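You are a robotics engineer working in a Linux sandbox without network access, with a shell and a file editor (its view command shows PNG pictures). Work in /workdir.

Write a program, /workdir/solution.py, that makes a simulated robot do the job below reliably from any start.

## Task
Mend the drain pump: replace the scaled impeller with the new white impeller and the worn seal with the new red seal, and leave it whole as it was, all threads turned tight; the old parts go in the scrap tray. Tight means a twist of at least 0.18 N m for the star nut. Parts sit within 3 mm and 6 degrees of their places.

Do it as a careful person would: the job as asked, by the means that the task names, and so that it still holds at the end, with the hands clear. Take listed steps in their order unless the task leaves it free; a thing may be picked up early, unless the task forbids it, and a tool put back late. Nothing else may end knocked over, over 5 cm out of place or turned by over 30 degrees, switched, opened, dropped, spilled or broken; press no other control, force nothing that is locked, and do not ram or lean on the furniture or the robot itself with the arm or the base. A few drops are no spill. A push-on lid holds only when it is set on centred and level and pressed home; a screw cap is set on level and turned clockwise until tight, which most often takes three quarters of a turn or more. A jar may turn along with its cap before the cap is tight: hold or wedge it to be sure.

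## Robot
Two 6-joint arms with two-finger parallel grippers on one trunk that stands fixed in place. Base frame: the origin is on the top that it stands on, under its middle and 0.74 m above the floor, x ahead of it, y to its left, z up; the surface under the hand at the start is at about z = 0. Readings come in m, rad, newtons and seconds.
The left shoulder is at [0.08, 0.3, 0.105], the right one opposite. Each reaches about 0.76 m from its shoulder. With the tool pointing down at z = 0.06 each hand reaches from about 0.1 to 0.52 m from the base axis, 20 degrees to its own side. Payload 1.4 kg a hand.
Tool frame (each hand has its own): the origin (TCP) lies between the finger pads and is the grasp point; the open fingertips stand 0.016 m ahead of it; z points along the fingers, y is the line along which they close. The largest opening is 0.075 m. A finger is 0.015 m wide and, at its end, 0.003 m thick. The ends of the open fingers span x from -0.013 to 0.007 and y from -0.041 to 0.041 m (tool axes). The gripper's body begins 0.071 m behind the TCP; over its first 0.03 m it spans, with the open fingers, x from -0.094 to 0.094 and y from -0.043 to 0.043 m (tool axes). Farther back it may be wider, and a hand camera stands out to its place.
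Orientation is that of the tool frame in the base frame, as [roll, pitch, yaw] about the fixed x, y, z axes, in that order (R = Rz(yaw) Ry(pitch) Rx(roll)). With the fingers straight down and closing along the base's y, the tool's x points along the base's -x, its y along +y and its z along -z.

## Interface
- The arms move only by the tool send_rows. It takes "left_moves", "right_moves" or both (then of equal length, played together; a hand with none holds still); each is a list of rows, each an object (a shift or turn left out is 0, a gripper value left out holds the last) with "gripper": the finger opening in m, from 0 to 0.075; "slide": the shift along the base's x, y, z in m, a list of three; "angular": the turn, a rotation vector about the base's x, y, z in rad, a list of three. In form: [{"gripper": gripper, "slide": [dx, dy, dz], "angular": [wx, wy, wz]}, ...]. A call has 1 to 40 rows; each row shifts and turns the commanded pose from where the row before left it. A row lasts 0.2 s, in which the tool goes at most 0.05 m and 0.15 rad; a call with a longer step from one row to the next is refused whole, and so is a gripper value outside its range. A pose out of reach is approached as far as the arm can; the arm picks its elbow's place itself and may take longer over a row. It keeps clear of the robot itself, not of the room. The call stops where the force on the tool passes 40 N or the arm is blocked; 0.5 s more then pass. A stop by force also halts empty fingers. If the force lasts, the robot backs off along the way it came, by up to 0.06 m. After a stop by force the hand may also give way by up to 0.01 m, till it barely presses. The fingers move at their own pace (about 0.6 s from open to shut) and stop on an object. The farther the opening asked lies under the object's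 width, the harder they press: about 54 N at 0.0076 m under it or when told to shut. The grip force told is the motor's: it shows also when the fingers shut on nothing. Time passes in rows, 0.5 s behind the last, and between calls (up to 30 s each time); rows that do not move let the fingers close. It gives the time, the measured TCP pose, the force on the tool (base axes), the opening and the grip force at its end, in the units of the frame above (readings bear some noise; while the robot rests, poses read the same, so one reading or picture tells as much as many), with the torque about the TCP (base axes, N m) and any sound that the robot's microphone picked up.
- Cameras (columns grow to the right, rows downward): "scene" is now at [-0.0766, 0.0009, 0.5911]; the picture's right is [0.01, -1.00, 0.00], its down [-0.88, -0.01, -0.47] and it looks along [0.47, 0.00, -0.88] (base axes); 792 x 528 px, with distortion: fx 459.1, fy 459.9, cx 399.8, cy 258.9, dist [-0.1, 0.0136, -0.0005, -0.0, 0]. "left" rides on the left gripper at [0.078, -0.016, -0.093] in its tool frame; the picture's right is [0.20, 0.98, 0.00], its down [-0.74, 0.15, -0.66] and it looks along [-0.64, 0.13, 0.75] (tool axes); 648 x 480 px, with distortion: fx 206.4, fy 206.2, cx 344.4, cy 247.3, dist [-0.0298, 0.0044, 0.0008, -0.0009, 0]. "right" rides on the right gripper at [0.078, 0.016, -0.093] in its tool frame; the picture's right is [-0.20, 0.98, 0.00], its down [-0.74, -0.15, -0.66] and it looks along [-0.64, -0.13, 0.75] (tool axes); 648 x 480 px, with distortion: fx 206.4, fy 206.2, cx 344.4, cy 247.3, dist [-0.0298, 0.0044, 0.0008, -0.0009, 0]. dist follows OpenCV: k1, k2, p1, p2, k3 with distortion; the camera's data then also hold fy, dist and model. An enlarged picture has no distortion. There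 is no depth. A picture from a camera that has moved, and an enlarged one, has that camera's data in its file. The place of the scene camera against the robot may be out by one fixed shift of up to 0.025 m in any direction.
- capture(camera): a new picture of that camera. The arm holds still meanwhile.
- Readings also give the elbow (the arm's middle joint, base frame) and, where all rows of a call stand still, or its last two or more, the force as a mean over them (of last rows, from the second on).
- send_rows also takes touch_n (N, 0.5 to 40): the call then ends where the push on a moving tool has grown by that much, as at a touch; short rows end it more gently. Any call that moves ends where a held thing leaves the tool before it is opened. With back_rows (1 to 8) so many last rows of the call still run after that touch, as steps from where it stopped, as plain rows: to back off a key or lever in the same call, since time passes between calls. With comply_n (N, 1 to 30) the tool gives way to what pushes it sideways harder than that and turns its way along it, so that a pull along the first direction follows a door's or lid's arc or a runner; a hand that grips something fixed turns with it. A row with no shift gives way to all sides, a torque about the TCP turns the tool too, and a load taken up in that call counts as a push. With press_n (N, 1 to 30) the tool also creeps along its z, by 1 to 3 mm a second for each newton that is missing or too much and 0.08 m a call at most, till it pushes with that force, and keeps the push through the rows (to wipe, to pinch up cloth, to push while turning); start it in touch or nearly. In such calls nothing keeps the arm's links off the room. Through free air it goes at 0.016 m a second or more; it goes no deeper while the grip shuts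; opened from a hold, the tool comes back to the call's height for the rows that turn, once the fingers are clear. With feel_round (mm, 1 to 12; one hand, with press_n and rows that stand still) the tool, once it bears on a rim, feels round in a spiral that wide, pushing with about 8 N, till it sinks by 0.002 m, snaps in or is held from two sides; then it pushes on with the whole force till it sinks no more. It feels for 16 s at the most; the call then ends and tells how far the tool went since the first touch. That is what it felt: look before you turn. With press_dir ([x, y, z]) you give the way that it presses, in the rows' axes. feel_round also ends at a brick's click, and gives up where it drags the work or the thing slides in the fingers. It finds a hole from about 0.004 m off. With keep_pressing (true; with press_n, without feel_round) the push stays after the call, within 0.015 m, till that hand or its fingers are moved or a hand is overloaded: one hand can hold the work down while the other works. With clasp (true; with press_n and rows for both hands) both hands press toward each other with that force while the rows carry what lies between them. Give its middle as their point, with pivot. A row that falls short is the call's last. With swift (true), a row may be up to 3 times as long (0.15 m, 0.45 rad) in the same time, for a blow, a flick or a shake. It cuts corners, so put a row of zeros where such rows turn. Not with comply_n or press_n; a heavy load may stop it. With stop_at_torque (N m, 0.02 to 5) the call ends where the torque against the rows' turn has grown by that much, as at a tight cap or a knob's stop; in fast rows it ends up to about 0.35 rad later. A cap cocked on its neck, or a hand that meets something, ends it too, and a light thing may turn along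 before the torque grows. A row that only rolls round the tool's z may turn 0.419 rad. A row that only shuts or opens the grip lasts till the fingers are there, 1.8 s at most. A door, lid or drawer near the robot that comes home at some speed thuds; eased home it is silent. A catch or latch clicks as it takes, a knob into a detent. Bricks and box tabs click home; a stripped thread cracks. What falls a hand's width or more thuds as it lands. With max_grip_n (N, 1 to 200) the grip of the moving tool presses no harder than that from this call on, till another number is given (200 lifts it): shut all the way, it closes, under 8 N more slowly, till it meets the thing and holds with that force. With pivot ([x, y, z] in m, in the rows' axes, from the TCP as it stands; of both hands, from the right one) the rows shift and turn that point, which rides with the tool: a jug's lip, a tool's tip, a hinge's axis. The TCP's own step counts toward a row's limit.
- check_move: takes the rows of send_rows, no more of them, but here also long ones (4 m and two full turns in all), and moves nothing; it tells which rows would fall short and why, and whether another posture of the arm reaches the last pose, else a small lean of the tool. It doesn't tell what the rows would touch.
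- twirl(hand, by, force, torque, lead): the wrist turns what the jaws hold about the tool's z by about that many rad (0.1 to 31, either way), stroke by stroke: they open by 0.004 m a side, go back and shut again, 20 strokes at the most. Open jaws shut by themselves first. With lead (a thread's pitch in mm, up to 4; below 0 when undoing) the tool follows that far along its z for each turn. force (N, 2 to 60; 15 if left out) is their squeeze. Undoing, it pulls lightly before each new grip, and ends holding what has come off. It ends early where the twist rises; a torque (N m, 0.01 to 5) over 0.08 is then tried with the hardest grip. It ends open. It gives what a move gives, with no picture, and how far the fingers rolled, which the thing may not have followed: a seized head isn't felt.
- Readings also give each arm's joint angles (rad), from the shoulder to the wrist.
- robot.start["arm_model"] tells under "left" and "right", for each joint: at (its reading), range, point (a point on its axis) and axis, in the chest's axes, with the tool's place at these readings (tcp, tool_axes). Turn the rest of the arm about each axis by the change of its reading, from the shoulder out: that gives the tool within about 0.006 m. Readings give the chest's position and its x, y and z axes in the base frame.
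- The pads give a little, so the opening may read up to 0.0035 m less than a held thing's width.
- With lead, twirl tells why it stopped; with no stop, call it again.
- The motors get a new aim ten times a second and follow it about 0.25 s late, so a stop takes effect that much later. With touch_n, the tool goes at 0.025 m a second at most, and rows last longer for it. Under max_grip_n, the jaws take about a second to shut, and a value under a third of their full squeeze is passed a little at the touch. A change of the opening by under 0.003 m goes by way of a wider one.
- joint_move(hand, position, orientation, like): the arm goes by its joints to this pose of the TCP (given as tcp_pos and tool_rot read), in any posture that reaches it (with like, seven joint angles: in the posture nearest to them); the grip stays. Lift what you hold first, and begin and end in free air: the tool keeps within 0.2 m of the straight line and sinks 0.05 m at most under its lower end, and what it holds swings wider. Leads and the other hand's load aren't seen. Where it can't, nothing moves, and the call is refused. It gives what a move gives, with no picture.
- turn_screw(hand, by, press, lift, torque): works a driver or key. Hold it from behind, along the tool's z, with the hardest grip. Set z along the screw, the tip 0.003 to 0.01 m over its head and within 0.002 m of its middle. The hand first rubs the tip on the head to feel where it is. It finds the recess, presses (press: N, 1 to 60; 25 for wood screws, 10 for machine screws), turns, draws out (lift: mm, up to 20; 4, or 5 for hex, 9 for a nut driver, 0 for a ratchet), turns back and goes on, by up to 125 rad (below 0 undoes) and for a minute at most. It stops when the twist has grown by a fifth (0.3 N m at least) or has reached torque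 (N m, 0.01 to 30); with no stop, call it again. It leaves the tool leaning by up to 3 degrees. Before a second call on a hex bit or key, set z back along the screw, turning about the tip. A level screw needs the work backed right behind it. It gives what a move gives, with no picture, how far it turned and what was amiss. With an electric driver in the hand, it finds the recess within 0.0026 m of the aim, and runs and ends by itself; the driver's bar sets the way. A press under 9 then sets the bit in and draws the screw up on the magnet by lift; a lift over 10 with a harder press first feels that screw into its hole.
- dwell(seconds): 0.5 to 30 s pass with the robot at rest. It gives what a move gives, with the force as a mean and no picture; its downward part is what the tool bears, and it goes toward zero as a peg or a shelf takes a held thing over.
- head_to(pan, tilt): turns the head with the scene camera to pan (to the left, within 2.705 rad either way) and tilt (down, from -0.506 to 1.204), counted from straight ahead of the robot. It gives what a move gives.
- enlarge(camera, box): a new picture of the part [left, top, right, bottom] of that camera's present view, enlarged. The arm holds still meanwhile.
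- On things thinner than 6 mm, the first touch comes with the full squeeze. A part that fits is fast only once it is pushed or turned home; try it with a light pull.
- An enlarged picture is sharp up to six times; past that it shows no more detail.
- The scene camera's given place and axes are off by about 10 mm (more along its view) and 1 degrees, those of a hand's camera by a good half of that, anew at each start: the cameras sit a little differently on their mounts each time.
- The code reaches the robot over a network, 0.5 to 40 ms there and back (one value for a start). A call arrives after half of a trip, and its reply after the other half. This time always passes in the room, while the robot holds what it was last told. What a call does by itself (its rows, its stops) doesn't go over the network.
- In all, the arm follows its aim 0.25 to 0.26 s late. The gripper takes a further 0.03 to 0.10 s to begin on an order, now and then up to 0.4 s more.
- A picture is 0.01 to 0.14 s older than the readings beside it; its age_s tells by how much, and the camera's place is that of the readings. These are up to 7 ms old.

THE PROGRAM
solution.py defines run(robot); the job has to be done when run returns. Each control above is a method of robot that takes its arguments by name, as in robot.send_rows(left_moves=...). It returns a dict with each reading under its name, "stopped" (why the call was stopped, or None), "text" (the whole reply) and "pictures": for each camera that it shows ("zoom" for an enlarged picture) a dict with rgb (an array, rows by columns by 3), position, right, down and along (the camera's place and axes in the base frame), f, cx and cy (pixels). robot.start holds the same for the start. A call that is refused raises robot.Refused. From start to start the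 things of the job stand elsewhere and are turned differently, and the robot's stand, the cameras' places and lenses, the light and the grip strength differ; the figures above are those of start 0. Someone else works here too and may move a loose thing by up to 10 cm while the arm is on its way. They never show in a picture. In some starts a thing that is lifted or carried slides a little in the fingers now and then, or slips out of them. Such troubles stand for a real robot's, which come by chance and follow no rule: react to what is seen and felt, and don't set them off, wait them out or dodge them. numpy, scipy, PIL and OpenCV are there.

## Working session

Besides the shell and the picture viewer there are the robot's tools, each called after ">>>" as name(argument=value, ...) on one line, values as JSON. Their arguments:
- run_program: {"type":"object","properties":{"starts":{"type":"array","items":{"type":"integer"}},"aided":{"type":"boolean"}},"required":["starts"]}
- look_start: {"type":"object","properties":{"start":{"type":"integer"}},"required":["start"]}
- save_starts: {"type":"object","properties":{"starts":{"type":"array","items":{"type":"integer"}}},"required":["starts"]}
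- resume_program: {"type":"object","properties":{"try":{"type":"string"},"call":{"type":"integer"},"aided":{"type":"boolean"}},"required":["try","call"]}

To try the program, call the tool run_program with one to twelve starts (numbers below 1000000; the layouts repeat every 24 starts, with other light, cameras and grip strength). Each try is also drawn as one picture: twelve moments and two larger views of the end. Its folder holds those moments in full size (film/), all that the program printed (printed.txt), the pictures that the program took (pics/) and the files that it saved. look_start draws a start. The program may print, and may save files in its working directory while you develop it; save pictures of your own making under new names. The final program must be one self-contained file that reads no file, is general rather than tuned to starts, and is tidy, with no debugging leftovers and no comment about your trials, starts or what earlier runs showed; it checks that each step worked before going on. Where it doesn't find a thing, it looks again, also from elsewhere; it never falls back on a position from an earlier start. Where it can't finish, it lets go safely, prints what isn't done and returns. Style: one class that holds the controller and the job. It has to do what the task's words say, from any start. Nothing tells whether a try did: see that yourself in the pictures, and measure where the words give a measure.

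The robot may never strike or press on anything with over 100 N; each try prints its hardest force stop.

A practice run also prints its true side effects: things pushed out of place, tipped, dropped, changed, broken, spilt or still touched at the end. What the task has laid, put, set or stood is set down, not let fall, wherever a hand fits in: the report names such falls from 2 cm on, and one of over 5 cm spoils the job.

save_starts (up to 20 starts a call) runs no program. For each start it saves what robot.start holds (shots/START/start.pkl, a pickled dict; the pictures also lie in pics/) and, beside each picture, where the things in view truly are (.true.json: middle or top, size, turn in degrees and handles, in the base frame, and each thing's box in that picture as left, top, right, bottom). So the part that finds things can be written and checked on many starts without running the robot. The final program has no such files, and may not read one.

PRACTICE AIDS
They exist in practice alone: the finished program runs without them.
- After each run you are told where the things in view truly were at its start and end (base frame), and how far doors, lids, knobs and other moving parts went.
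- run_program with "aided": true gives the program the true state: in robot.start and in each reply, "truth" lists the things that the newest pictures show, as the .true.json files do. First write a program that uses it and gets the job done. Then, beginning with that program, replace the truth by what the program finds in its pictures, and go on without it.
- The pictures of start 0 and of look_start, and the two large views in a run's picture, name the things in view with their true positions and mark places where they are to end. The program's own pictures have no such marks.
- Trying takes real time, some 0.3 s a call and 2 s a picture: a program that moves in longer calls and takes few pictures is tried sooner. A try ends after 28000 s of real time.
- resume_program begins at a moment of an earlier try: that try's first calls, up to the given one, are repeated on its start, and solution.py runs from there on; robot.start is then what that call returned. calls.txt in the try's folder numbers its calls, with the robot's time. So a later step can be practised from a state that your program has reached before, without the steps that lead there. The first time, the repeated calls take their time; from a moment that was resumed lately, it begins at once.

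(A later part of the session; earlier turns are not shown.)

```bash
cd /workdir; sed -n 480,940p src/e_job.py
```

```text
        crowding = np.log1p(np.exp((8 - gap.clip(-20)) / 4).sum())
        return -4 * crowding + 3 * min(gap.min(), 0) - 1.5 * abs(wrist_of(self.arms[hand], tool)[2]) - 20 * max(0, 0.15 - room)

    def placings(self, hand, name, grasp, goal, rise, any_yaw=False):
        """The ways to bring a part, held thus, to a goal: (merit, tool pose), best first."""
        period = PARTS[name][0]["period"]
        yaws = np.arange(0, 6.2, period if period > 2 and not any_yaw else 0.17)
        tools = [goal @ upright((0, 0, 0), yaw) @ inverse(grasp) for yaw in yaws]
        ways = [(self.merit(hand, tool, name, rise), tool) for tool in tools if abs(wrist_of(self.arms[hand], tool)[2]) < 2.1]
        return sorted((way for way in ways if np.isfinite(way[0])), key=lambda way: -way[0])

    def rise_for(self, name, at_pump):
        return PARTS[name][0]["entry"] + 8 if at_pump else 30

    def plan_grip(self, name, goal):
        """The hand and tool pose to take a part with; if it can be done, such that the part then reaches goal."""
        part, where, options = PARTS[name][0], self.where[name], []
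        rise, flat = self.rise_for(name, name in self.fitted), part is SEAL and where[2, 3] < 14
        for hand in HANDS:
            for tilt in (0.0, 0.1, 0.2, 0.3, 0.4):
                ways = None
                for roll in np.linspace(-2, 2, 25):
                    tool = grip_pose(part, where, bearing(self.arms[hand], where[:3, 3]) + roll, tilt)
                    tool = raised(tool, 4.5 if flat else 0)
                    merit = self.merit(hand, tool, name, rise) - 25 * tilt - 2 * (hand != self.hand)
                    if not np.isfinite(merit):
                        continue
                    if goal is None or part is NUT:
                        merit -= 100 * (hand != self.main or part is NUT and tilt > 0)
                    else:
                        if ways is None or part["period"] > 2:
                            ways = self.placings(hand, name, inverse(tool) @ where, goal, self.rise_for(name, name not in self.fitted))
                        merit += ways[0][0] if ways else -200
                    options.append((merit, hand, tool))
        for merit, hand, tool in sorted(options, key=lambda option: -option[0])[:60]:
            if self.allowed(hand, tool):
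                self.note("plan", name, hand, "%.1f" % merit, wrist_of(self.arms[hand], tool))  #D
                return hand, tool
        raise RuntimeError(f"the {name} is out of reach")

    def parking_places(self, name):
        """Free places on the table for the held part: (its pose there, tool pose), best first."""
        part, free = PARTS[name][0], self.free.copy()
        for other, where in self.where.items():
            if other != name and other not in self.fitted and "body" in PARTS[other][0]:
                body = apply(where, PARTS[other][0]["body"])[:, 1::-1]
                corners = cv2.convexHull(np.rint((body - (MAP_Y[0], MAP_X[0])) / CELL).astype(np.int32))
                free &= cv2.fillConvexPoly(np.zeros(free.shape, np.uint8), corners, 1) == 0
        space = CELL * cv2.distanceTransform(free.astype(np.uint8), cv2.DIST_L2, 5)
        spots = patch(MAP_X[::3], MAP_Y[::3], 0)
        reach = np.array([np.linalg.norm(spots[:, :2] - self.arms[hand]["points"][0, :2], axis=1) for hand in (self.hand, self.main)])
        usable = (reach.min(0) > 170) & (reach.max(0) < 410) & (spots[:, 0] > 60)
        spots, reach = spots[usable], reach.max(0)[usable]
        options = []
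        for yaw in np.arange(0, 6.2, 0.5) if part["period"] > 2 else [0.0]:
            gap = self.on_map(space, spots[:, None] + spun(part["body"], [yaw])).min(1)
            away = np.linalg.norm(spots - self.pump[:3, 3], axis=1)
            score = np.minimum(gap, 30) + 0.2 * np.minimum(gap, 45) - 0.03 * away - 0.04 * np.abs(reach - 280)
            options += [(score[k], spots[k], yaw) for k in np.argsort(-score)[:200] if gap[k] > 10]
        places, tried = [], []
        for score, spot, yaw in sorted(options, key=lambda option: -option[0]):
            if len(places) < 12 and all(np.linalg.norm(spot - s) > 25 or abs(yaw - y) > 0.6 for s, y in tried):
                tried.append((spot, yaw))
                where = upright(spot, yaw)
                ways = self.placings(self.hand, name, self.grasp, where, 30)
                places += [(score + merit, tool @ self.grasp, tool) for merit, tool in ways[:1]]
        return [place[1:] for place in sorted(places, key=lambda place: -place[0])]

    # ------------------------------------------------------------ taking and putting

    def correct(self, have, want):
        """Move the hand by what lies between a measured pose and the wanted one."""
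        goal = want @ inverse(have) @ self.aim()
        if lean_of(goal @ pose(rotation=DOWN)) > 0.55 or self.room(self.hand, goal) < 0:
            raise LookupError("the hand cannot get into place")
        self.move(goal)

    def take(self, name, goal=None):
        """Get a part into the fingers, wherever it is."""
        if self.dropped == name:
            self.find_dropped(name)
        if name not in self.fitted:
            self.take_from_table(name, goal)
        elif name in NUTS:
            self.unscrew(name)
        else:
            self.take_from_pump(name, goal)

    def take_from_pump(self, name, goal):
        hand, tool = self.plan_grip(name, goal)
        self.use(hand)
        self.travel(raised(tool, 30), PARTS[name][0]["opening"])
        self.look_at_pump()
        self.move(tool)
        have = self.look_at_pump()["camera"] @ self.eye[hand]
        if np.linalg.norm(have[:3, 3] - tool[:3, 3]) > 2:
            self.correct(have, tool)
        self.squeeze(name)
        self.lift_off(name, self.rise_for(name, True))

    def lift_off(self, name, rise):
        """Raise the gripped part clear of where it sat and see that it has come along."""
        self.held, self.grasp = name, inverse(self.tool()) @ self.where[name]
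        if name in self.fitted:
            self.fitted.remove(name)
        self.move(raised(self.aim(), rise), 4)
        self.sight_held()

    def relocate(self, name):
        """Find a loose thing again from above; tells whether it is still about where it was."""
        part, old = PARTS[name][0], self.where[name]
        merit, where = self.spot(self.picture(self.hand, tag="spot"), name, old[:2, 3], (140, 140))
        self.note("relocate", name, merit, None if where is None else where[:3, 3] - old[:3, 3])  #D
        if merit < 0.35:
            self.search([name], self.views())
            return False
        self.where[name] = where
        turned = yaw_of(nearest_turn(part, old, where) @ inverse(where))
        return np.linalg.norm(where[:2, 3] - old[:2, 3]) < 20 and abs(turned) < 0.3

    def find_dropped(self, name):
        """Find a part that has slipped from the fingers: it may have fallen into its seat, or onto the table."""
        seat = self.pump @ PARTS[name][1]
        if np.linalg.norm(self.where[name][:2, 3] - seat[:2, 3]) < 25:
            seen, share = self.sight_part(self.look_at_pump("fallen"), name, nearest_turn(PARTS[name][0], seat, self.where[name]), (5, 8, 0.15), 24)
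            self.note("fallen on seat", share, self.off_seat(name, seen))  #D
            if share > 0.6:
                self.where[name], self.dropped = seen, None
                self.fitted.append(name)
                return
        self.relocate(name)
        self.dropped = None

    def take_from_table(self, name, goal):
        part = PARTS[name][0]
        for _ in range(5):
            hand, tool = self.plan_grip(name, goal)
            self.use(hand)
            planned = self.where[name]
            self.travel(raised(tool, 70), part["opening"])
            if self.relocate(name):
                break
        else:
            raise LookupError(f"the {name} does not stay in one place")

        def on_part():
            return nearest_turn(part, self.where[name], planned) @ inverse(planned) @ tool

        for height in (30, 0):
            self.move(self.eased(hand, raised(on_part(), height)))
            if not self.sight_standing(name):
                raise LookupError(f"the {name} is not where it was")
        if np.linalg.norm(on_part()[:3, 3] - self.tool()[:3, 3]) > 1.5:
            self.correct(self.tool(), on_part())
        if part is SEAL and planned[2, 3] < 14:
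            self.lower(9)
        self.squeeze(name)
        self.lift_off(name, 30)

    def set_down(self, where):
        """Lower the held part until it stands, let go and draw back."""
        name = self.held
        self.move(raised(nearest_turn(PARTS[name][0], where, self.tool() @ self.grasp) @ inverse(self.grasp), 9))
        if not self.lower(30):
            raise LookupError(f"nothing bears the {name}")
        self.where[name] = self.tool() @ self.grasp
        self.note("set down", name, self.where[name][:3, 3], "lag %.1f" % self.lag(), self.reading[self.hand + "_ft_force"])  #D
        self.where[name] = upright((*self.where[name][:2, 3], where[2, 3]), yaw_of(self.where[name]))
        self.move(raised(self.aim(), self.lag() - 1))
        self.release(PARTS[name][0]["opening"])
        self.move(raised(self.aim(), 30))

    def place_is_free(self, where):
        """Look at the table under the held part, and put on the map whatever stands there."""
        cells = patch(MAP_X, MAP_Y, 0)
        body = apply(where, np.vstack([PARTS[self.held][0]["body"] * (scale, scale, 0) for scale in (0.3, 0.7, 1)]))
        near = np.flatnonzero(np.linalg.norm(cells - where[:3, 3], axis=1) < 90)
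        near = near[np.linalg.norm(cells[near, None] - body, axis=2).min(1) < 10]
        view = self.look_at(cells[near], "park")
        points = apply(inverse(view["camera"]), cells[near])
        taken = colour_at(view, colour_map(view, "table"), cells[near]) < 0.2
        for solids, placed in self.hiders(view, None) + [(PARTS[self.held][0]["solids"], self.eye[self.hand] @ self.grasp)]:
            taken &= ~hidden(apply(inverse(placed), points), inverse(placed)[:3, 3], solids, -4)
        self.note("place taken", taken.sum(), len(taken))  #D
        if taken.sum() > 5:
            self.free.flat[near[taken]] = False
        return taken.sum() <= 5

    def park(self):
        name = self.held
        for _ in range(5):
            where, tool = next((place for place in self.parking_places(name) if self.allowed(self.hand, place[1])), (None, None))
            if where is None:
                break
            self.note("park", name, where[:3, 3], wrist_of(self.arms[self.hand], tool))  #D
            self.travel(raised(tool, 70))
            self.sight_held()
            if self.place_is_free(where):
                self.set_down(where)
                self.sight_standing(name)
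                return
        raise RuntimeError(f"there is no free place for the {name}")

    def tray_place(self, name):
        tray = self.where["scrap tray"]
        return upright((*tray[:2, 3], 4), wrapped(yaw_of(tray), np.pi)) @ pose((30 if name == "worn seal" else -35, 0, 0))

    def put_in_tray(self):
        name = self.held
        for _ in range(4):
            ways = self.placings(self.hand, name, self.grasp, self.tray_place(name), 30)
            tool = next((tool for _, tool in ways[:12] if self.allowed(self.hand, tool)), None)
            if tool is None:
                break
            place = self.tray_place(name)
            self.travel(raised(tool, 110))
            if self.relocate("scrap tray"):
                self.sight_held()
                self.move(raised(tool, 45), 15)
                if self.sight_standing("scrap tray"):
                    return self.set_down(min((self.tray_place(other) for other in ("worn seal", None)),
                                             key=lambda where: np.linalg.norm(where[:3, 3] - place[:3, 3])))
        raise LookupError(f"the {name} cannot be brought to the tray")

    # ------------------------------------------------------------ fitting

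    def off_seat(self, name, seen):
        """How far a part is from its seat: sideways, upward, and the larger of its lean and its wrong turn."""
        gap = twist_of(inverse(self.seat_for(name, seen)) @ seen)
        return np.linalg.norm(gap[:2]), gap[2], max(np.linalg.norm(gap[3:5]), abs(gap[5]))

    def seat_for(self, name, seen):
        return nearest_turn(PARTS[name][0], self.pump @ PARTS[name][1], seen)

    def line_up(self, height):
        """Bring the held part over its seat, by what the pictures show."""
        name = self.held
        for attempt in range(8):
            seen = self.held_over_pump()
            aside, above, askew = self.off_seat(name, seen)
            self.note("line up %.1f" % height, twist_of(inverse(self.seat_for(name, seen)) @ seen) * [1, 1, 1, 57, 57, 57])  #D
            if aside < 0.8 + 0.15 * attempt and abs(above - height) < 2.5 and askew < 0.015 + 0.003 * attempt:
                return
            self.correct(seen, raised(self.seat_for(name, seen), height))

    def insert(self, depth):
        """Lower the held part onto the pump until it is no more than depth above its seat."""
        name = self.held
        part, seat = PARTS[name]
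        if part is NUT:
            straight = self.hand == self.main and lean_of(self.grasp @ pose(rotation=DOWN)) < 0.09
            ways = [(0, self.on_stud(name, 0, STROKE - 0.1))] if straight else []
        else:
            ways = self.placings(self.hand, name, self.grasp, self.pump @ seat, self.rise_for(name, True))
        tool = next((tool for _, tool in ways[:12] if self.allowed(self.hand, tool)), None)
        if tool is None:
            raise LookupError(f"the {name} cannot be brought to the pump in this grip")
        self.travel(raised(tool, part["entry"] + 12))
        for _ in range(3):
            self.line_up(part["entry"] + 3)
            for attempt in range(3):
                self.lower(part["entry"] + 15)
                seen = self.held_over_pump()
                aside, above, askew = self.off_seat(name, seen)
                self.note("inserted", name, "aside %.1f above %.1f askew %.1f" % (aside, above, askew * 57), self.reading[self.hand + "_ft_force"])  #D
                if above < depth + 1.3 and aside < 2.2 and askew < 0.06:
                    return
                if attempt < 2:
                    self.wiggle(3 + attempt)
            self.move(raised(self.aim(), self.lag() + part["entry"] + 4 - above), 4)
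        raise LookupError(f"the {name} does not go home")

    def wiggle(self, radius):
        """Circle the hand, pressing as it is, so that a part which has caught on an edge slips in."""
        aim = self.aim()
        angles = np.linspace(0, 4 * np.pi, 25)
        sizes = radius * np.sin(angles / 4)
        self.play([pose((r * np.cos(a), r * np.sin(a), 0)) @ aim @ upright((0, 0, 0), 0.008 * r * np.sin(1.5 * a))
                   for a, r in zip(angles, sizes)] + [raised(aim, 4)])

    def fit(self, name):
        """Put a part into its seat, let go and see that it stays there."""
        part, seat = PARTS[name]
        self.take(name, self.pump @ seat)
        self.insert(0)
        self.move(pose(self.tool()[:3, 3] - (0, 0, 1), self.aim()[:3, :3]))
        self.release(part["opening"])
        self.fitted.append(name)
        self.where[name] = self.pump @ seat
        self.move(raised(self.aim(), 30))
        seen, share = self.sight_fitted(name, 0)
        aside, above, askew = self.off_seat(name, seen)
        self.note("fitted", name, "q%.2f aside %.1f above %.1f askew %.1f" % (share, aside, above, askew * 57), self.true(name))  #D
        if share < 0.5 or aside > 2.4 or above > 2 or askew > 0.085:
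            self.where[name] = seen if share > 0.5 else self.where[name]
            raise LookupError(f"the {name} does not sit in its seat")

    def sight_fitted(self, name, height):
        """Measure closely a part on the pump, against the pump."""
        camera, expected = self.look_at_pump("fitted")["camera"], raised(self.pump @ PARTS[name][1], height)
        view = self.look_at(apply(expected, self.extent(name)), "part")
        view["camera"] = camera
        fit = self.sight_part(view, name, expected, (1.5, 2, 0.03))
        if fit[1] < 0.7:
            fit = max(fit, self.sight_part(view, name, expected, (4, 6, 0.15), 24), key=lambda item: item[1])
        return fit

    # ------------------------------------------------------------ the nuts

    def on_stud(self, name, height, roll):
        """The tool round a nut that is height above its seat."""
        position = (self.pump @ PARTS[name][1])[:3, 3] + (0, 0, NUT["grip"] + height)
        return tool_at(self.arms[self.hand], position, (0, 0, roll))

    def swing(self, name, height, first, last, count, lead=0.0):
        return [self.on_stud(name, height + lead * (roll - first) / (2 * np.pi), roll)
                for roll in np.linspace(first, last, count + 1)[1:]]

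    def nut_height(self, name, expected):
        seen, share = self.sight_fitted(name, expected)
        aside, above, askew = self.off_seat(name, seen)
        self.note("nut q%.2f aside %.1f above %.1f askew %.1f" % (share, aside, above, askew * 57), self.true(name))  #D
        if share < 0.5 or aside > 4:
            raise LookupError(f"the {name} is not on its stud")
        self.where[name] = raised(self.pump @ PARTS[name][1], above)
        return above

    def straddle(self, name, roll):
        """Bring the open fingers round a nut on its stud; gives the nut's height above its seat."""
        self.use(self.main)
        self.travel(self.on_stud(name, 30, roll), NUT["opening"])
        height = self.nut_height(name, self.off_seat(name, self.where[name])[1])
        self.move(self.on_stud(name, height, roll))
        self.look_at_pump()
        self.move(self.on_stud(name, height, roll))
        return height

    def pull_frees(self, name, height, roll):
        """Pull lightly at the gripped nut; it stays up if it is off the thread."""
        before = self.tool()[2, 3]
        self.move(self.on_stud(name, height + 10, roll), 3)
        self.note("pull %.1f" % (self.tool()[2, 3] - before), self.reading[self.hand + "_ft_force"])  #D
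        if self.tool()[2, 3] - before > 3.5:
            return True
        self.move(self.on_stud(name, height, roll), 3)
        return False

    def unscrew(self, name):
        height = self.straddle(name, -STROKE)
        for stroke in range(24):
            self.squeeze(name, GRIP_FORCE if stroke else FIRM_GRIP_FORCE)
            self.play(self.swing(name, height, -STROKE, STROKE, 10 if stroke else 20, PITCH), swift=True)
            height = min(height + PITCH * STROKE / np.pi, 7.0)
            if height > 5.4 and self.pull_frees(name, height, STROKE):
                self.where[name] = self.tool() @ pose((0, 0, NUT["grip"]), DOWN)
                return self.lift_off(name, 12)
            self.play([36] + self.swing(name, height, STROKE, -STROKE, 10), swift=True)
        raise RuntimeError(f"the {name} does not come off")

    def screw_on(self, name):
        """Set a nut on its stud and run it down until it is snug."""
        if name in self.fitted and self.dropped != name:
            height = self.straddle(name, STROKE)
        else:
            self.take(name, self.pump @ PARTS[name][1])
            self.insert(6.5)
            height, self.held = 6.5, None
            self.fitted.append(name)
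            self.where[name] = raised(self.pump @ PARTS[name][1], height)
        for stroke in range(24):
            self.squeeze(name)
            roll = wrist_of(self.arms[self.hand], self.aim())[2]
            rows = self.swing(name, height - 3, roll, -STROKE, 14 if stroke else 28, PITCH)
            stopped = self.play(rows, swift=True, stop_at_torque=SNUG if height < 1.5 else 2 * SNUG)
            roll = wrist_of(self.arms[self.hand], self.aim())[2]
            self.note("stroke", stroke, bool(stopped), "roll %.2f" % roll, self.reading[self.hand + "_ft_force"], self.reading[self.hand + "_moment"]) if stopped else None  #D
            height = max(height - PITCH * STROKE / np.pi, 0)
            self.play([36] + self.swing(name, height, roll, STROKE, 11), swift=True)
            if stopped or stroke % 3 == 1:
                height = self.nut_height(name, height)
                if stopped and height < 1.2:
                    return self.move(raised(self.aim(), 30))
        self.unscrew(name)
        raise LookupError(f"the {name} does not run down its thread")

    def tighten(self, name):
        """Turn a nut slowly, in a firm grip, until it resists with well over the twist that counts as tight."""
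        height = self.straddle(name, 1.0)
        self.squeeze(name, FIRM_GRIP_FORCE)
        stopped = self.play(self.swing(name, height, 1.0, -1.0, 40), stop_at_torque=TIGHT)
        self.note("tighten", bool(stopped), "roll %.2f" % wrist_of(self.arms[self.hand], self.aim())[2], self.reading[self.hand + "_moment"])  #D
        self.release(NUT["opening"])
        self.move(raised(self.aim(), 30))
        if "torque" not in str(stopped) or self.nut_height(name, 0) > 1.2:
            raise LookupError(f"the {name} is not tight")

    # ------------------------------------------------------------ the whole job

    def take_off(self, name):
        if name in self.fitted or self.dropped == name:
            self.take(name)
            self.park()

    def scrap(self, name):
        self.take(name, self.tray_place(name))
        self.put_in_tray()

    def get_clear(self):
        """After a mishap, set down what is still held and bring the hand up, empty and open."""
        self.command[self.hand] = self.reckoned(self.hand)
        if self.held:
            self.park()
        else:
            self.play([max(self.width() + 12, 30) if self.width() < 63 else 75])
        self.travel(raised(self.aim(), max(0, TRAVEL_HEIGHT - self.aim()[2, 3])), 75)

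    def steps(self):
        return ([("look the bench over", self.survey)]
                + [(f"take off the {name}", self.take_off, name) for name in NUTS + ["clamp ring", "housing"]]
                + [(f"scrap the {name}", self.scrap, name) for name in ("worn seal", "scaled impeller")]
                + [(f"fit the {name}", self.fit, name) for name in ("white impeller", "red seal", "housing", "clamp ring")]
                + [(f"screw on the {name}", self.screw_on, name) for name in NUTS]
                + [(f"tighten the {name}", self.tighten, name) for name in NUTS]
                + [("clear the hands", self.rest)])

    def persist(self, step, *arguments):
        """Do a step, getting clear and beginning it again after each mishap."""
        for attempt in range(6):
            try:
                if attempt:
                    self.get_clear()
                return step(*arguments)
            except (LookupError, self.robot.Refused) as mishap:
                self.note("MISHAP", repr(mishap), self.true(None))  #D
                self.bug(mishap)  #D
                reason = mishap
        raise RuntimeError(reason)

    def work(self):
        steps = self.steps()
        try:
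            while steps:
                if self.skip(steps[0][0]):  #D
                    steps.pop(0)  #D
                    continue  #D
                self.persist(*steps[0][1:])
                steps.pop(0)
        except RuntimeError as reason:
            self.note("GIVE UP", reason)  #D
            print(f"Stopped because {reason}. Not done: {', '.join(step[0] for step in steps)}.")
            try:
                self.get_clear()
                self.rest()
            except (LookupError, RuntimeError, self.robot.Refused) as reason:
                print(f"The hand could not be cleared: {reason}.")


def run(robot):
    PumpRepair(robot).work()
```

```bash
cd /workdir; cat build.py; cat dev/harness.py; cat dev/m.sh dev/o.sh; ls runs dev; cat dev/show.py
```

```text
import sys,glob,re
src=''.join(open(f).read() for f in sorted(glob.glob('/workdir/src/[a-e]_*.py')))
a=dict(x.split('=',1) for x in sys.argv[1:] if '=' in x)
if 'final' in sys.argv:
    src=''.join(l for l in src.splitlines(True) if not l.rstrip().endswith('#D'))
else:
    src+='\nRESUME=%r; STOP=%r\n'%(a.get('resume'),a.get('stop'))+open('/workdir/dev/harness.py').read()
    if 'extra' in a: src+=open(a['extra']).read()
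compile(src,'s','exec'); open('/workdir/solution.py','w').write(src)

import pickle, traceback, time
np.set_printoptions(suppress=True, precision=1, linewidth=220, sign=" ")
class Spy:
    def __init__(s, robot): s.__dict__.update(r=robot, start=robot.start, Refused=robot.Refused, log=[], tag="", job=None)
    def __getattr__(s, name):
        def call(**k):
            r = getattr(s.r, name)(**k); j = s.job
            s.log.append(dict(name=name, tag=s.tag, k=k, r={a: b for a, b in r.items() if a not in ("pictures", "truth")},
                pics={c: {a: b for a, b in p.items() if a != "rgb"} for c, p in r.get("pictures", {}).items()},
                job=pickle.dumps(state(j, False)) if r.get("pictures") else None, truth=r.get("truth")))
            return r
        return call
def state(j, full=True):
    d = {k: v for k, v in j.__dict__.items() if k not in ("robot", "out") and (full or k not in ("free", "tall"))}
    d["reading"] = {k: v for k, v in d["reading"].items() if k not in ("pictures", "truth", "arm_model")}
    return d
class Dev(PumpRepair):
    def note(s, *a): print("%d/%.0f" % (s.base + len(s.robot.log), s.reading["clock"]), *["%.2f" % x if isinstance(x, float) else x for x in a], file=s.out, flush=True)
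    def true(s, name):
        t = next((l["truth"] for l in s.robot.log[::-1] if l["truth"]), None)
        if not t or name is None: return ""
        key = {"housing": "pump housing"}.get(name, "star nut" if "nut" in name else name); p = s.where[name][:2, 3]
        c = sorted((x for x in t if x["name"] == key), key=lambda x: np.linalg.norm(np.array(x["centre"][:2]) * 1e3 - p))
        return "TRUE %s yaw %s tilt %s" % ([round(v * 1e3) for v in c[0]["centre"]], c[0]["yaw"], c[0]["tilt"]) if c else ""
    def bug(s, e):
        if type(e) is not LookupError: s.note(traceback.format_exc())
    def skip(s, label):
        if label in s.past: return True
        s.note("=====", label); s.calls = s.base + len(s.robot.log)
        pickle.dump(state(s), open("cp_%d.pkl" % s.calls, "wb")); s.past.append(label)
        if label == STOP: raise KeyboardInterrupt
def run(robot):
    spy = Spy(robot); t0 = time.time()
    if RESUME:
        j = Dev.__new__(Dev); j.__dict__.update(pickle.load(open(RESUME, "rb"))); j.robot = spy; j.base = j.calls; j.reading.update(robot.start)
    else:
        j = Dev(spy); j.past = []; j.base = 0
    spy.job = j; j.out = open("out.txt", "w")
    try: j.work()
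    except KeyboardInterrupt: pass
    except Exception: j.note(traceback.format_exc()); print(traceback.format_exc()[-400:])
    finally:
        j.note("END real %.0f" % (time.time() - t0)); pickle.dump(spy.log, open("log.pkl", "wb")); pickle.dump(state(j), open("end.pkl", "wb"))
#!/bin/bash
# mishaps with context: m.sh run [ctx] [max]
for r in /workdir/runs/$1*; do echo "## $(basename $r) $(tail -1 $r/out.txt)"; grep -v "pump q0.[789]" $r/out.txt | grep -B${2:-3} -m${3:-2} -E "MISHAP|GIVE UP|Traceback" | sed -e 's/np.float64(\([-0-9]*\.[0-9][0-9]\)[0-9e-]*)/\1/g' -e 's/LookupError//' -e 's/  */ /g' | cut -c1-190; done
#!/bin/bash
# usage: o.sh rundir [from-pattern]
f=/workdir/runs/$1/out.txt
if [ -n "$2" ]; then sed -n "/$2/,\$p" $f; else cat $f; fi | grep -v "${3:-pump q0.[789]}" | sed -e 's/np.float64(\([-0-9]*\.[0-9][0-9]\)[0-9e-]*)/\1/g' -e 's/array(//g' -e 's/head pan.*//' -e 's/  */ /g' | cut -c1-170
dev:
base.py
e1.py
e2.py
e3.py
e4.py
e5.py
harness.py
hough.py
k1.py
kin.py
m.sh
m1.py
m2.py
m3.py
m4.py
m5.py
mkcp.py
mont.py
o.sh
sh.py
show.py
u2.py
util.py
vis.py
x.py
x_torque.py

runs:
003_start16
004_start0
005_start0
005_start1
005_start16
005_start2
006_start0
007_start0
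008_start0
009_start0
010_start0
010_start10
010_start20
010_start23
011_start0
011_start1
011_start20
012_start0
012_start1
012_start20
013_start1
014_start10
014_start2
014_start23
014_start3
014_start4
014_start5
014_start6
014_start7
# usage: show.py run n1 n2 ... [cols=3] [w=520] [raw=1] ; n = call numbers (log length incl. base); overlays believed state
import sys
exec(open('/workdir/dev/u2.py').read())
exec(compile(open('/workdir/src/e_job.py').read(),'e_job','exec'))
opt=dict(a.split('=') for a in sys.argv[2:] if '=' in a); d='/workdir/runs/'+sys.argv[1]
def run_pics(d):
    L=pickle.load(open(d+'/log.pkl','rb')); fs=[f for f in sorted(glob.glob(d+'/pics/*.png'),key=lambda f:int(os.path.basename(f).split('_')[0])) if not os.path.basename(f).startswith('000')]
    base=pickle.load(open(d+'/end.pkl','rb'))['base']; P=[(i+1+base,l) for i,l in enumerate(L) if l['pics']]
    fs=fs[len(fs)-len(P):]
    for (n,l),f in zip(P,fs): l['file']=f
    return dict(P)
def job_of(l):
    j=PumpRepair.__new__(PumpRepair); j.__dict__.update(pickle.loads(l['job'])); j.note=lambda *a: print(*a); return j
def view_at(l):
    j=job_of(l); p=dict(l['pics']['zoom']); p['rgb']=np.array(Image.open(l['file']).convert('RGB'))
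    class R:
        def enlarge(s,**k): return dict(pictures=dict(zoom=p))
    j.robot=R(); return j,j.picture(l['k']['camera'],l['k']['box'])
if __name__=='__main__':
    P=run_pics(d); ims=[]; w=int(opt.get('w',520))
    for n in [int(a) for a in sys.argv[2:] if '=' not in a]:
        n=max(k for k in P if k<=n); l=P[n]; j,v=view_at(l); items=[]
        if 'raw' not in opt and j.pump is not None:
            if l['tag'] in('pump','align','seated','fitted','nut','calib'): j.sight_pump(v)
            into=inverse(v['camera'])
            items=[(PUMP,into@j.pump,j.hiders(v,'pump'))]+[(PARTS[k][0],into@T,j.hiders(v,k)) for k,T in j.where.items() if k!=j.held and 'inner' not in opt and (k not in j.fitted or k==j.fitted[-1])]
            if j.held: j.sight_held(v); items.append((PARTS[j.held][0],j.eye[j.hand]@j.grasp,j.hiders(v,j.held)))
        im=draw(v,items,w/v['rgb'].shape[1]); cv2.putText(im,'%d %s'%(n,l['tag']),(4,16),0,.55,(255,255,0),2); ims.append(im)
    sheet(ims,int(opt.get('cols',3)))
```

```bash
cd /workdir; sh dev/m.sh 014 4 9 | cut -c1-230 | head -300
```

```text
## 014_start10 355/596 END real 631
293/491 plan white impeller left -27.8 [ 0. 0. -0.3]
296/502 relocate white impeller 0.8248455 [-2. -0.6 0.1]
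298/504 standing q0.64 [-0.1 0.4 1.6 0.9 -0. -0.2]
300/506 standing q0.47 [-0.2 0.5 1.1 -0.2 0.2 1.7]
300/506 MISHAP ('the white impeller is not where it was') 
303/510 plan white impeller left -29.1 [ 0. 0. -0.3]
305/516 relocate white impeller 0.78586996 [ 0.2 0.1 -0.9]
307/518 standing q0.60 [ 0.3 0.3 1.3 0.8 -0.1 -1.1]
309/519 standing q0.66 [-0.3 -0.9 -0.9 -0.6 0.2 6.2]
311/522 MISHAP ('the fingers missed the white impeller') 
314/526 plan white impeller left -28.7 [ 0. 0. -0.3]
316/532 relocate white impeller 0.7768668 [-0.5 1.3 0.1]
318/534 standing q0.46 [ 0.5 -0.7 -0.9 -0.4 0.3 -4.9]
318/534 MISHAP ('the white impeller is not where it was') 
321/538 plan white impeller left -29.6 [ 0. 0. -0.3]
323/544 relocate white impeller 0.7642143 [ 0.6 -0.3 -0. ]
325/546 standing q0.79 [ 0.1 -0.4 -0.3 -0.5 0.3 -7.2]
327/548 standing q0.54 [ 0. -0.9 -1.8 -0.4 -0.2 -6. ]
329/550 MISHAP ('the fingers missed the white impeller') 
332/554 plan white impeller left -28.4 [ 0. 0. -0.3]
334/560 relocate white impeller 0.7521407 [-0.2 1.6 2. ]
336/562 standing q0.54 [ 0.4 -0.8 -0.5 -0.2 0.2 -7.2]
338/564 standing q0.52 [-0.8 -0.9 -1.7 -0.5 0.2 -3.7]
340/566 MISHAP ('the fingers missed the white impeller') 
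343/570 plan white impeller left -29.0 [ 0. 0. -0.3]
345/576 relocate white impeller 0.73909724 [ 1.6 2. 2.2]
347/578 standing q0.63 [ 0.7 -1. -0.6 -0.4 0.3 -1.2]
349/580 standing q0.51 [-0.3 -0.5 -1. -0.5 -0. -5.8]
351/582 MISHAP ('the fingers missed the white impeller') 
351/582 GIVE UP the fingers missed the white impeller
## 014_start2 960/1765 END real 1835
82/163 nut q0.76 aside 0.3 above 0.2 askew 0.4 TRUE [156, 200, 105] yaw -90.0 tilt 0
112/229 pull 0.2 [-3.4, -4.0, -12.3]
117/239 pull 9.4 [-0.3, 0.0, -1.0]
118/240 short out of reach head pan, tilt: [0.393, 1.138]
118/240 MISHAP ('the left arm was stopped: out of reach') 
--
603/953 search second nut 0.45201778 [ 223.6 174.2 0.2]
605/958 search second nut 0.19539116 [-38.4 715.3 -2.5]
607/964 search second nut 0.3618207 [ 260.2 143.1 0.2]
609/969 search second nut 0.7291428 [153.4 -0.3 -4.6]
609/969 MISHAP ('the second nut does not stay in one place') 
--
675/1116 search second nut 0.44765425 [ 206.2 173.7 0.4]
677/1120 search second nut 0.00 None
679/1126 search second nut 0.27008766 [ 259.3 141.1 0.2]
681/1131 search second nut 0.7042843 [152.7 -0.1 -4.1]
681/1131 MISHAP ('the second nut does not stay in one place') 
--
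741/1264 search second nut 0.46822438 [ 225.1 172.9 0.2]
743/1269 search second nut 0.20821588 [-36. 709.5 0.5]
745/1275 search second nut 0.31505775 [ 376.4 -417.2 7.2]
747/1280 search second nut 0.7236712 [153.1 -0.9 -4. ]
747/1280 MISHAP ('the second nut does not stay in one place') 
--
813/1427 search second nut 0.41480395 [ 224.4 173.1 0.2]
815/1432 search second nut 0.21073146 [-39. 715.2 -2.4]
817/1438 search second nut 0.29583147 [ 257.2 141.9 0.2]
819/1442 search second nut 0.71441895 [153.2 -0.5 -4.6]
819/1442 MISHAP ('the second nut does not stay in one place') 
--
885/1590 search second nut 0.42229125 [ 224.6 173.5 0.2]
887/1594 search second nut 0.19271354 [-38.8 714.9 -2.4]
889/1600 search second nut 0.2721197 [ 476. 76.9 1.6]
891/1605 search second nut 0.71187955 [152.6 -0.3 -3.7]
891/1605 MISHAP ('the second nut does not stay in one place') 
--
951/1738 search second nut 0.47915816 [ 201. 173.2 0.3]
953/1743 search second nut 0.00 None
955/1748 search second nut 0.41402224 [ 260.9 141.7 0.3]
957/1754 search second nut 0.71212715 [152.8 -0.8 -4.2]
957/1754 MISHAP ('the second nut does not stay in one place') 
957/1754 GIVE UP the second nut does not stay in one place
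## 014_start23 641/900 END real 1060
164/315 pull 0.3 [1.5, -0.6, -9.8]
169/325 pull 0.6 [1.7, -1.9, -12.2]
174/335 pull 8.0 [-0.6, 0.3, -0.7]
175/336 short out of reach head pan, tilt: [-0.328, 1.162]
175/336 MISHAP ('the right arm was stopped: out of reach') 
--
459/659 standing q0.85 [-0.4 -1.1 1.7 -0.2 -0.1 0.3]
463/664 held q0.90 moved [-0.6 0.4 0.2 -0.2 0. -0.3]
467/669 held q0.90 moved [-0. -0.1 0.1 0. 0.2 59.5]
467/669 line up 14.5 [ 3. 5.1 27.8 0.3 0.3 0. ]
467/669 MISHAP ('the hand cannot get into place') 
--
490/699 standing q0.93 [-0.7 -0.3 1.2 -0.1 0.2 -0.2]
493/703 held q0.96 moved [ 0.3 -0.8 -0. -0.2 0.2 60.2]
497/708 held q0.91 moved [-0.8 0.4 -1.5 0.8 0.8 -3.4]
497/708 line up 14.5 [-1.5 0.2 24. 0.7 1.4 0. ]
497/708 MISHAP ('the hand cannot get into place') 
--
521/739 standing q0.78 [-0.4 -0.3 0.9 0.1 0.3 0.7]
524/743 held q0.85 moved [-0.1 0.3 0.1 -0.1 0.1 0.6]
528/749 held q0.81 moved [ 0. -0. -0. 0. 0.1 0.1]
528/749 line up 14.5 [-0.9 -0. 23.5 -0.3 0.6 -0. ]
528/749 MISHAP ('the hand cannot get into place') 
--
552/778 standing q0.82 [-0.7 -0.1 1.6 -0. 0.3 0.7]
556/784 held q0.90 moved [-0.3 -0.5 -0.1 0.2 0.3 60.1]
560/789 held q0.83 moved [ 0.1 -0. -0.1 -0.1 0. -0.1]
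560/789 line up 14.5 [ 1.2 0.1 25.1 0.3 0.6 -0. ]
560/789 MISHAP ('the hand cannot get into place') 
--
583/819 standing q0.86 [-0.5 -0.3 1.5 0.1 0.2 0.5]
587/824 held q0.81 moved [-1. -0.9 -0.2 -0.3 0.4 0.9]
591/830 held q0.83 moved [-0. -0. -0. -0.1 0. -0.1]
591/830 line up 14.5 [-0.8 -0.9 25. -0. 0. 0. ]
591/830 MISHAP ('the hand cannot get into place') 
--
615/860 standing q0.81 [-0.3 -0.5 1.5 -0. 0.1 0.7]
619/866 held q0.90 moved [ 0.4 0.7 -0.1 -0. 0.3 60.4]
623/871 held q0.88 moved [-0. 0. -0. -0.1 0.1 -0.3]
623/871 line up 14.5 [-0.4 -0.4 24.3 -0.1 0.6 0. ]
623/871 MISHAP ('the hand cannot get into place') 
623/871 GIVE UP the hand cannot get into place
## 014_start3 355/598 END real 604
257/452 standing q0.97 [ 3.3 -0.3 -0.6 0. -0.5 -0. ]
263/457 set down worn seal [ 141.1 475.4 11. ] lag 7.0 [-0.3, 0.5, 5.2]
266/461 ===== scrap the scaled impeller
267/461 plan scaled impeller left -15.5 [ 0. 0. 0.]
273/476 MISHAP ('the fingers missed the scaled impeller') 
--
301/512 plan white impeller left -17.6 [ 0. 0. 1.3]
303/518 relocate white impeller 0.8500604 [-0.4 0.7 -0.9]
305/520 standing q0.77 [-0.5 0.7 -2. 0.8 0.2 1.8]
307/522 standing q0.47 [-0.3 -0.8 1.1 -0.3 -0.1 -8.1]
307/522 MISHAP ('the white impeller is not where it was') 
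310/526 plan white impeller left -17.6 [ 0. 0. 1.3]
312/532 relocate white impeller 0.8544659 [ 0.5 -0.7 2.1]
314/534 standing q0.74 [-0.4 1.3 -2.3 0.8 0.2 -0. ]
316/536 standing q0.45 [-0.3 -1.2 1.8 0. 0.2 2.2]
316/536 MISHAP ('the white impeller is not where it was') 
319/540 plan white impeller left -17.7 [ 0. 0. 1.3]
321/546 relocate white impeller 0.8495785 [-0.2 -2.2 2.7]
323/548 standing q0.80 [-0.4 1.4 -2.6 0.8 0.1 2.1]
325/550 standing q0.40 [ 0.3 0.5 1.2 -0.1 -0.2 -0.4]
325/550 MISHAP ('the white impeller is not where it was') 
328/554 plan white impeller left -17.5 [ 0. 0. 1.3]
330/559 relocate white impeller 0.78439385 [ 0.4 -0.2 2.1]
332/561 standing q0.76 [-0.4 1.4 -2. 0.9 0.2 -1.6]
334/563 standing q0.43 [-0.1 -0.9 1.3 0.1 -0.1 0.4]
334/563 MISHAP ('the white impeller is not where it was') 
337/567 plan white impeller left -17.6 [ 0. 0. 1.3]
339/573 relocate white impeller 0.85260564 [-0.2 -2.3 2.4]
341/575 standing q0.79 [-0.6 1.4 -2.1 0.8 0.2 0. ]
343/576 standing q0.45 [ 0.1 1.2 -0.7 0.3 0.6 -4.7]
343/576 MISHAP ('the white impeller is not where it was') 
346/581 plan white impeller left -17.5 [ 0. 0. 1.3]
348/586 relocate white impeller 0.82997364 [ 0.4 -0.7 1.5]
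350/588 standing q0.79 [ 0.2 0.8 -2.1 0.8 0.1 -1.9]
352/590 standing q0.34 [-0.2 -0.1 1.5 -0. 0.2 -4. ]
352/590 MISHAP ('the white impeller is not where it was') 
352/590 GIVE UP the white impeller is not where it was
## 014_start4 638/942 END real 1036
296/497 plan white impeller right -18.9 [ 0. 0. -0.5]
299/512 relocate white impeller 0.8857174 [ 1.3 4.5 -1.5]
301/515 standing q0.80 [ 0.1 1. -0.5 0. -0.3 -3.9]
303/516 standing q0.32 [ 1. -0.4 -0.6 0. -0.1 0.9]
303/516 MISHAP ('the white impeller is not where it was') 
--
481/699 standing q0.87 [-1. 0.5 0.8 0.5 -0.2 0.5]
485/704 held q0.86 moved [-0.1 -1.3 0. 0. -0.3 -0. ]
489/713 held q0.94 moved [ 0.1 0. -0.1 0.2 0. 59.3]
489/713 line up 14.5 [ 2.8 0.6 23.8 -0.2 -0. 0. ]
489/713 MISHAP ('the hand cannot get into place') 
--
511/744 standing q0.83 [-1.6 -0.6 0.7 0.3 0.4 0.3]
515/749 held q0.78 moved [ 1.3 -0.4 0.2 0. -0.5 0. ]
519/757 held q0.81 moved [-0. -0.1 0.2 -0.1 -0.3 59.5]
519/757 line up 14.5 [-0.5 -0.7 24.8 -0.5 -0.5 0. ]
519/757 MISHAP ('the hand cannot get into place') 
--
542/788 standing q0.81 [-0.9 -0.4 0.2 0.3 0. -0.3]
546/793 held q0.84 moved [ 0.1 -0. 0.1 0.4 -0.4 -0.8]
550/801 held q0.82 moved [-0. -0. 0.1 0.1 -0.1 0.3]
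550/801 line up 14.5 [-0.6 0.9 25.3 0.8 -0.1 -0. ]
550/801 MISHAP ('the hand cannot get into place') 
--
573/832 standing q0.79 [-0.7 0.4 0.1 0.4 -0.4 -0.4]
576/836 held q0.83 moved [-0.1 0.9 -0.1 0.1 -0.5 -0. ]
580/844 held q0.81 moved [ 0.1 -0. -0. -0. 0.1 0.3]
580/844 line up 14.5 [-1.1 -0.3 25.4 -0.4 -0.3 0. ]
580/844 MISHAP ('the hand cannot get into place') 
--
595/862 standing q0.67 [-0.5 -0.1 1.9 0.1 0.1 0.1]
597/866 plan first nut right -1.8 [ 0. 0. -0.3]
599/871 relocate first nut 0.8429367 [ 4. 1.3 -5.6]
601/874 standing q0.13 [-5. -1.6 -0.6 0.1 -0.1 39.9]
601/874 MISHAP ('the first nut is not where it was') 
--
613/896 standing q0.82 [-1. 0.6 0.4 0.2 -0.1 1.5]
617/901 held q0.83 moved [-0.8 0.2 0.2 0.3 -0.3 -0.4]
622/913 held q0.81 moved [ 0. 0. -0. 0.1 0. -0.2]
622/913 line up 14.5 [-1.6 3.3 25.3 0.8 0.2 0. ]
622/913 MISHAP ('the hand cannot get into place') 
622/913 GIVE UP the hand cannot get into place
## 014_start5 348/587 END real 591
293/494 plan white impeller right -20.0 [-0. -0.1 -0. ]
296/504 eye 0.97 [ 0.7 7.3 1.6 0. -0. -0. ]
304/524 relocate white impeller 0.9181531 [-12.1 -7.9 -1.3]
306/526 standing q0.50 [-1.5 0.2 0.4 -0.4 0.1 3.4]
306/526 MISHAP ('the white impeller is not where it was') 
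309/530 plan white impeller right -17.0 [ 0. 0. 0.2]
311/534 relocate white impeller 0.9174252 [-0.7 0.8 0.1]
313/536 standing q0.50 [-1.3 0.4 1. -0.5 0. -5.9]
313/536 MISHAP ('the white impeller is not where it was') 
316/540 plan white impeller right -17.0 [ 0. 0. 0.2]
318/544 relocate white impeller 0.9145767 [ 0.4 -0.9 0.7]
320/546 standing q0.49 [-1.5 0.2 0.1 -0.5 0. -6.7]
320/546 MISHAP ('the white impeller is not where it was') 
323/550 plan white impeller right -16.9 [ 0. 0. 0.2]
325/553 relocate white impeller 0.8977466 [ 0.1 -0.2 -2. ]
327/556 standing q0.58 [-1.4 0.8 1.7 -0.4 0.3 7.9]
329/557 standing q0.47 [-0.3 1.2 0.4 -0.7 0.2 -3.4]
329/557 MISHAP ('the white impeller is not where it was') 
332/561 plan white impeller right -17.0 [ 0. 0. 0.2]
334/565 relocate white impeller 0.887285 [ 0.9 0.5 -0.3]
336/567 standing q0.49 [-0.9 0.8 -0.5 -0.5 0.2 14.8]
336/567 MISHAP ('the white impeller is not where it was') 
339/571 plan white impeller right -17.0 [ 0. 0. 0.2]
341/575 relocate white impeller 0.91601616 [ 0.2 0.7 -0.1]
343/577 standing q0.64 [-1.4 0. 1.1 -0.4 -0. 7.6]
345/578 standing q0.28 [-1.3 0.2 0. -0.1 0.1 0.1]
345/578 MISHAP ('the white impeller is not where it was') 
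345/578 GIVE UP the white impeller is not where it was
## 014_start6 296/438 END real 500
290/421 allowed left hand would fall short: row 7, 8, 9, 10, 11, 12, 13 (row 7: the arm would meet the other arm; short by 0.027 m and 0.122 rad; no clear posture rea
291/421 allowed left hand would fall short: row 7, 8, 9, 10, 11, 12, 13 (row 7: the arm would meet the other arm; short by 0.045 m and 0.227 rad; no clear posture rea
292/421 allowed left hand would fall short: row 7, 8, 9, 10, 11, 12, 13 (row 7: the arm would meet the other arm; short by 0.044 m and 0.244 rad; no clear posture rea
293/421 allowed left hand would fall short: row 5, 6, 7, 8, 9, 10, 11 (row 5: the arm would meet the other arm; short by 0.07 m and 0.209 rad; no clear posture reache
293/421 GIVE UP the worn seal is out of reach
## 014_start7 865/1245 END real 1423
122/238 pull 7.9 [-0.3, 0.4, -0.4]
124/239 held q0.89 moved [-0.1 0.2 -4.5 0.4 0.2 55.6]
125/239 park second nut [320. 188. -0.] [ 0. -0. 2.]
126/242 short out of reach head pan, tilt: [0.278, 1.148]
126/242 MISHAP ('the left arm was stopped: out of reach') 
--
311/511 plan white impeller left -23.4 [-0. -0.3 0. ]
314/522 relocate white impeller 0.7466086 [-4.1 -6.1 0.3]
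316/524 standing q0.67 [-1.6 2.3 2.3 1.3 0.4 4.2]
318/525 standing q0.43 [-0.4 -0.3 -0.9 -0.4 0. 1. ]
318/525 MISHAP ('the white impeller is not where it was') 
321/530 plan white impeller left -23.7 [ 0.1 -0.3 0.3]
323/536 relocate white impeller 0.82896096 [ 1.2 -1.2 -1.4]
325/538 standing q0.49 [ 1.7 0.9 -0.1 -0.3 0.2 3.6]
325/538 MISHAP ('the white impeller is not where it was') 
328/542 plan white impeller left -23.8 [ 0.1 -0.3 0.2]
329/549 slack [ 7.3 0.7 8.3 -0. 0. 0. ]
330/549 relocate white impeller 0.6859058 [ 1.8 0.2 -0.6]
332/550 standing q0.38 [-0.2 0.5 -0.2 -0. 0. -2.4]
332/550 MISHAP ('the white impeller is not where it was') 
335/554 plan white impeller left -23.6 [ 0.1 -0.3 0.2]
337/560 relocate white impeller 0.6249242 [-0.4 0.1 1.3]
339/562 standing q0.43 [ 0. 0.4 -1.1 -0.5 -0.1 1.5]
339/562 MISHAP ('the white impeller is not where it was') 
--
426/638 ===== fit the red seal
427/638 plan red seal left -19.4 [ 0. 0. -0.2]
429/645 relocate red seal 0.70419496 [-3.4 -1.9 -0.4]
431/647 standing q0.47 [-2. -1.1 0.6 -0.1 -0.5 -1.1]
431/647 MISHAP ('the red seal is not where it was') 
434/651 plan red seal left -20.1 [ 0. 0. -0.2]
436/656 relocate red seal 0.656911 [ 0.3 0.2 0.3]
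438/658 standing q0.46 [-1.7 -1. 1.1 -0.6 -0.4 0. ]
438/658 MISHAP ('the red seal is not where it was') 
441/662 plan red seal left -20.0 [ 0. 0. -0.2]
443/666 relocate red seal 0.6670713 [-0.1 -0.2 0.1]
445/668 standing q0.59 [-1.2 -0.8 0.8 -0.9 0. -0. ]
447/670 standing q0.49 [-0.3 -1.6 -0.7 -0.1 0.4 -4.3]
447/670 MISHAP ('the red seal is not where it was') 
--
735/1041 short stopped in row 8 (left hand): the torque grew by the amount asked; the commanded pose is now the measured one stopped in row 8 (left hand): the torque grew by the amount asked
735/1041 stroke 9 True roll -0.11 [0.7, -0.7, 0.0] [0.08, 0.03, -0.04]
738/1044 nut q0.84 aside 0.1 above 0.6 askew 0.1 TRUE [156, 200, 105] yaw 21.0 tilt 0
739/1045 short out of reach head pan, tilt: [0.278, 1.148]
739/1045 MISHAP ('the left arm was stopped: out of reach') 
```

```bash
cd /workdir; dev/o.sh 014_start2 "take off the second" | head -50; python3 - <<'E'
import pickle
L=pickle.load(open('runs/014_start2/log.pkl','rb'))
last={}
for i,l in enumerate(L[:560]):
    if l['truth']:
        n=[(tuple(round(v*1e3) for v in t['centre']),t['yaw'],t['tilt']) for t in l['truth'] if t['name']=='star nut' and t['centre'][0]>0.29]
        if n and n!=last: print(i+1,l['tag'],n); last=n
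    if 'sound' in l['r'].get('text','') or 'thud' in l['r'].get('text',''): print(i+1,[x for x in l['r']['text'].split('\n') if 'sound' in x or 'thud' in x])
E
```

```text
79/155 ===== take off the second nut
82/163 nut q0.76 aside 0.3 above 0.2 askew 0.4 TRUE [156, 200, 105] yaw -90.0 tilt 0
112/229 pull 0.2 [-3.4, -4.0, -12.3]
117/239 pull 9.4 [-0.3, 0.0, -1.0]
118/240 short out of reach 
118/240 MISHAP LookupError('the left arm was stopped: out of reach') 
119/240 park second nut [ 320. 320. 0.] [-0. 0. 0.1]
121/248 held q0.78 moved [ 2.6 0.1 3.9 -0.2 -1.7 -4.4]
122/248 place taken 0 109
126/253 set down second nut [ 322. 323.2 10. ] lag 4.0 [0.4, 0.5, 0.2]
130/256 standing q0.09 [-3.5 -1. -1.6 0. -0. 8.2]
131/260 ===== take off the third nut
134/270 nut q0.97 aside 0.4 above 0.3 askew 0.2 TRUE [156, 100, 105] yaw -90.0 tilt 0
164/335 pull 0.5 [-2.8, -2.5, -11.5]
169/345 pull 0.0 [-2.3, -2.3, -10.7]
174/355 pull 7.1 [0.0, 0.5, -1.2]
176/357 held q0.94 moved [ 2.6 0.2 -3.4 0.1 -0.6 41.8]
177/357 park third nut [ 140. 8. 0.] [-0. 0. 0.4]
179/364 held q0.88 moved [ 0.4 -0.1 -0.4 0.1 -0.3 -0.1]
180/364 place taken 0 109
187/371 set down third nut [ 140.7 9. 1.5] lag 4.5 [-1.3, 0.6, 1.1]
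191/374 standing q0.86 [ 0. 1.6 1.5 0. 0.6 0.4]
191/374 ===== take off the clamp ring
192/374 plan clamp ring left -17.3 [-0. -0.1 -0. ]
200/386 held q0.93 moved [-0.1 0. 0.4 0.2 0.4 -0.1]
201/386 park clamp ring [ 80. 572. 0.] [ 0. -0.1 0. ]
203/395 held q0.89 moved [ 0. 0.1 -0. 0. -0.1 -0. ]
204/395 place taken 0 514
212/402 set down clamp ring [ 81.2 573. 0.8] lag 6.8 [-0.2, 1.9, 3.8]
216/406 standing q0.88 [-0.2 1. 1.2 0.4 -0.5 -0.1]
216/406 ===== take off the housing
217/406 plan housing left -7.0 [ 0. -0.1 0.2]
225/422 held q0.83 moved [ 0.3 0. 0.3 -0.1 0.2 -0. ]
226/422 park housing [ 236. 308. 0.] [-0.1 -0.1 -0.8]
228/427 held q0.87 moved [ 0. -0.1 0.1 -0.1 -0.1 -0. ]
229/427 place taken 0 355
237/435 set down housing [ 239.1 308.7 0.3] lag 6.3 [0.6, 0.9, 1.1]
241/438 standing q0.92 [-1.6 1.7 -0.1 0.3 0.5 0.1]
241/438 ===== scrap the worn seal
242/438 plan worn seal left -39.5 [ 0. 0. 0.8]
250/451 held q0.66 moved [ 1.1 0.2 -0.4 0.5 2. -1.1]
253/457 relocate scrap tray 0.7508609 [-1. 10.2 2.6]
254/457 held q0.62 moved [ 0. 0.1 -0. -0.4 0. 2.4]
256/459 standing q1.00 [ 1.3 -2.7 -0. 0.5 -0.5 0.2]
263/466 set down worn seal [ 253.5 458. 8.6] lag 7.5 [1.6, 0.8, 4.3]
266/469 ===== scrap the scaled impeller
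267/469 plan scaled impeller left -16.3 [ 0. 0. 0.]
275/487 held q0.85 moved [ 0. 0.1 -0.4 -0.7 0.4 0.8]
278/493 relocate scrap tray 0.89893603 [ 5.1 0.9 -4.3]
279/493 held q0.85 moved [ 0.3 -0. -0.1 0. -0.4 1.8]
66 held [((320, 256, 82), -11.0, 1)]
69 park [((320, 256, 22), -11.0, 1)]
70 park [((321, 256, 19), -11.0, 1)]
71 park [((321, 256, 16), -11.0, 1)]
72 park [((321, 256, 13), -11.0, 1)]
73 park [((322, 256, 13), -11.0, 1)]
77 park [((322, 256, 13), -11.0, 0)]
120 pump [((322, 256, 13), -11.0, 0), ((325, 329, 91), -84.0, 2)]
123 park [((322, 256, 13), -11.0, 0), ((323, 328, 27), -84.0, 1)]
124 park [((322, 256, 13), -11.0, 0), ((324, 329, 26), -84.0, 1)]
125 park [((322, 256, 13), -11.0, 0), ((324, 329, 25), -84.0, 1)]
126 park [((322, 256, 13), -11.0, 0), ((323, 328, 25), -84.0, 1)]
127 park [((322, 256, 13), -11.0, 0), ((324, 328, 25), -84.0, 1)]
128 park [((322, 256, 13), -11.0, 0), ((358, 343, 13), -77.0, 180)]
477 pick [((323, 256, 38), -11.0, 0), ((358, 343, 13), -77.0, 180)]
480 held [((358, 343, 13), -77.0, 180)]
```

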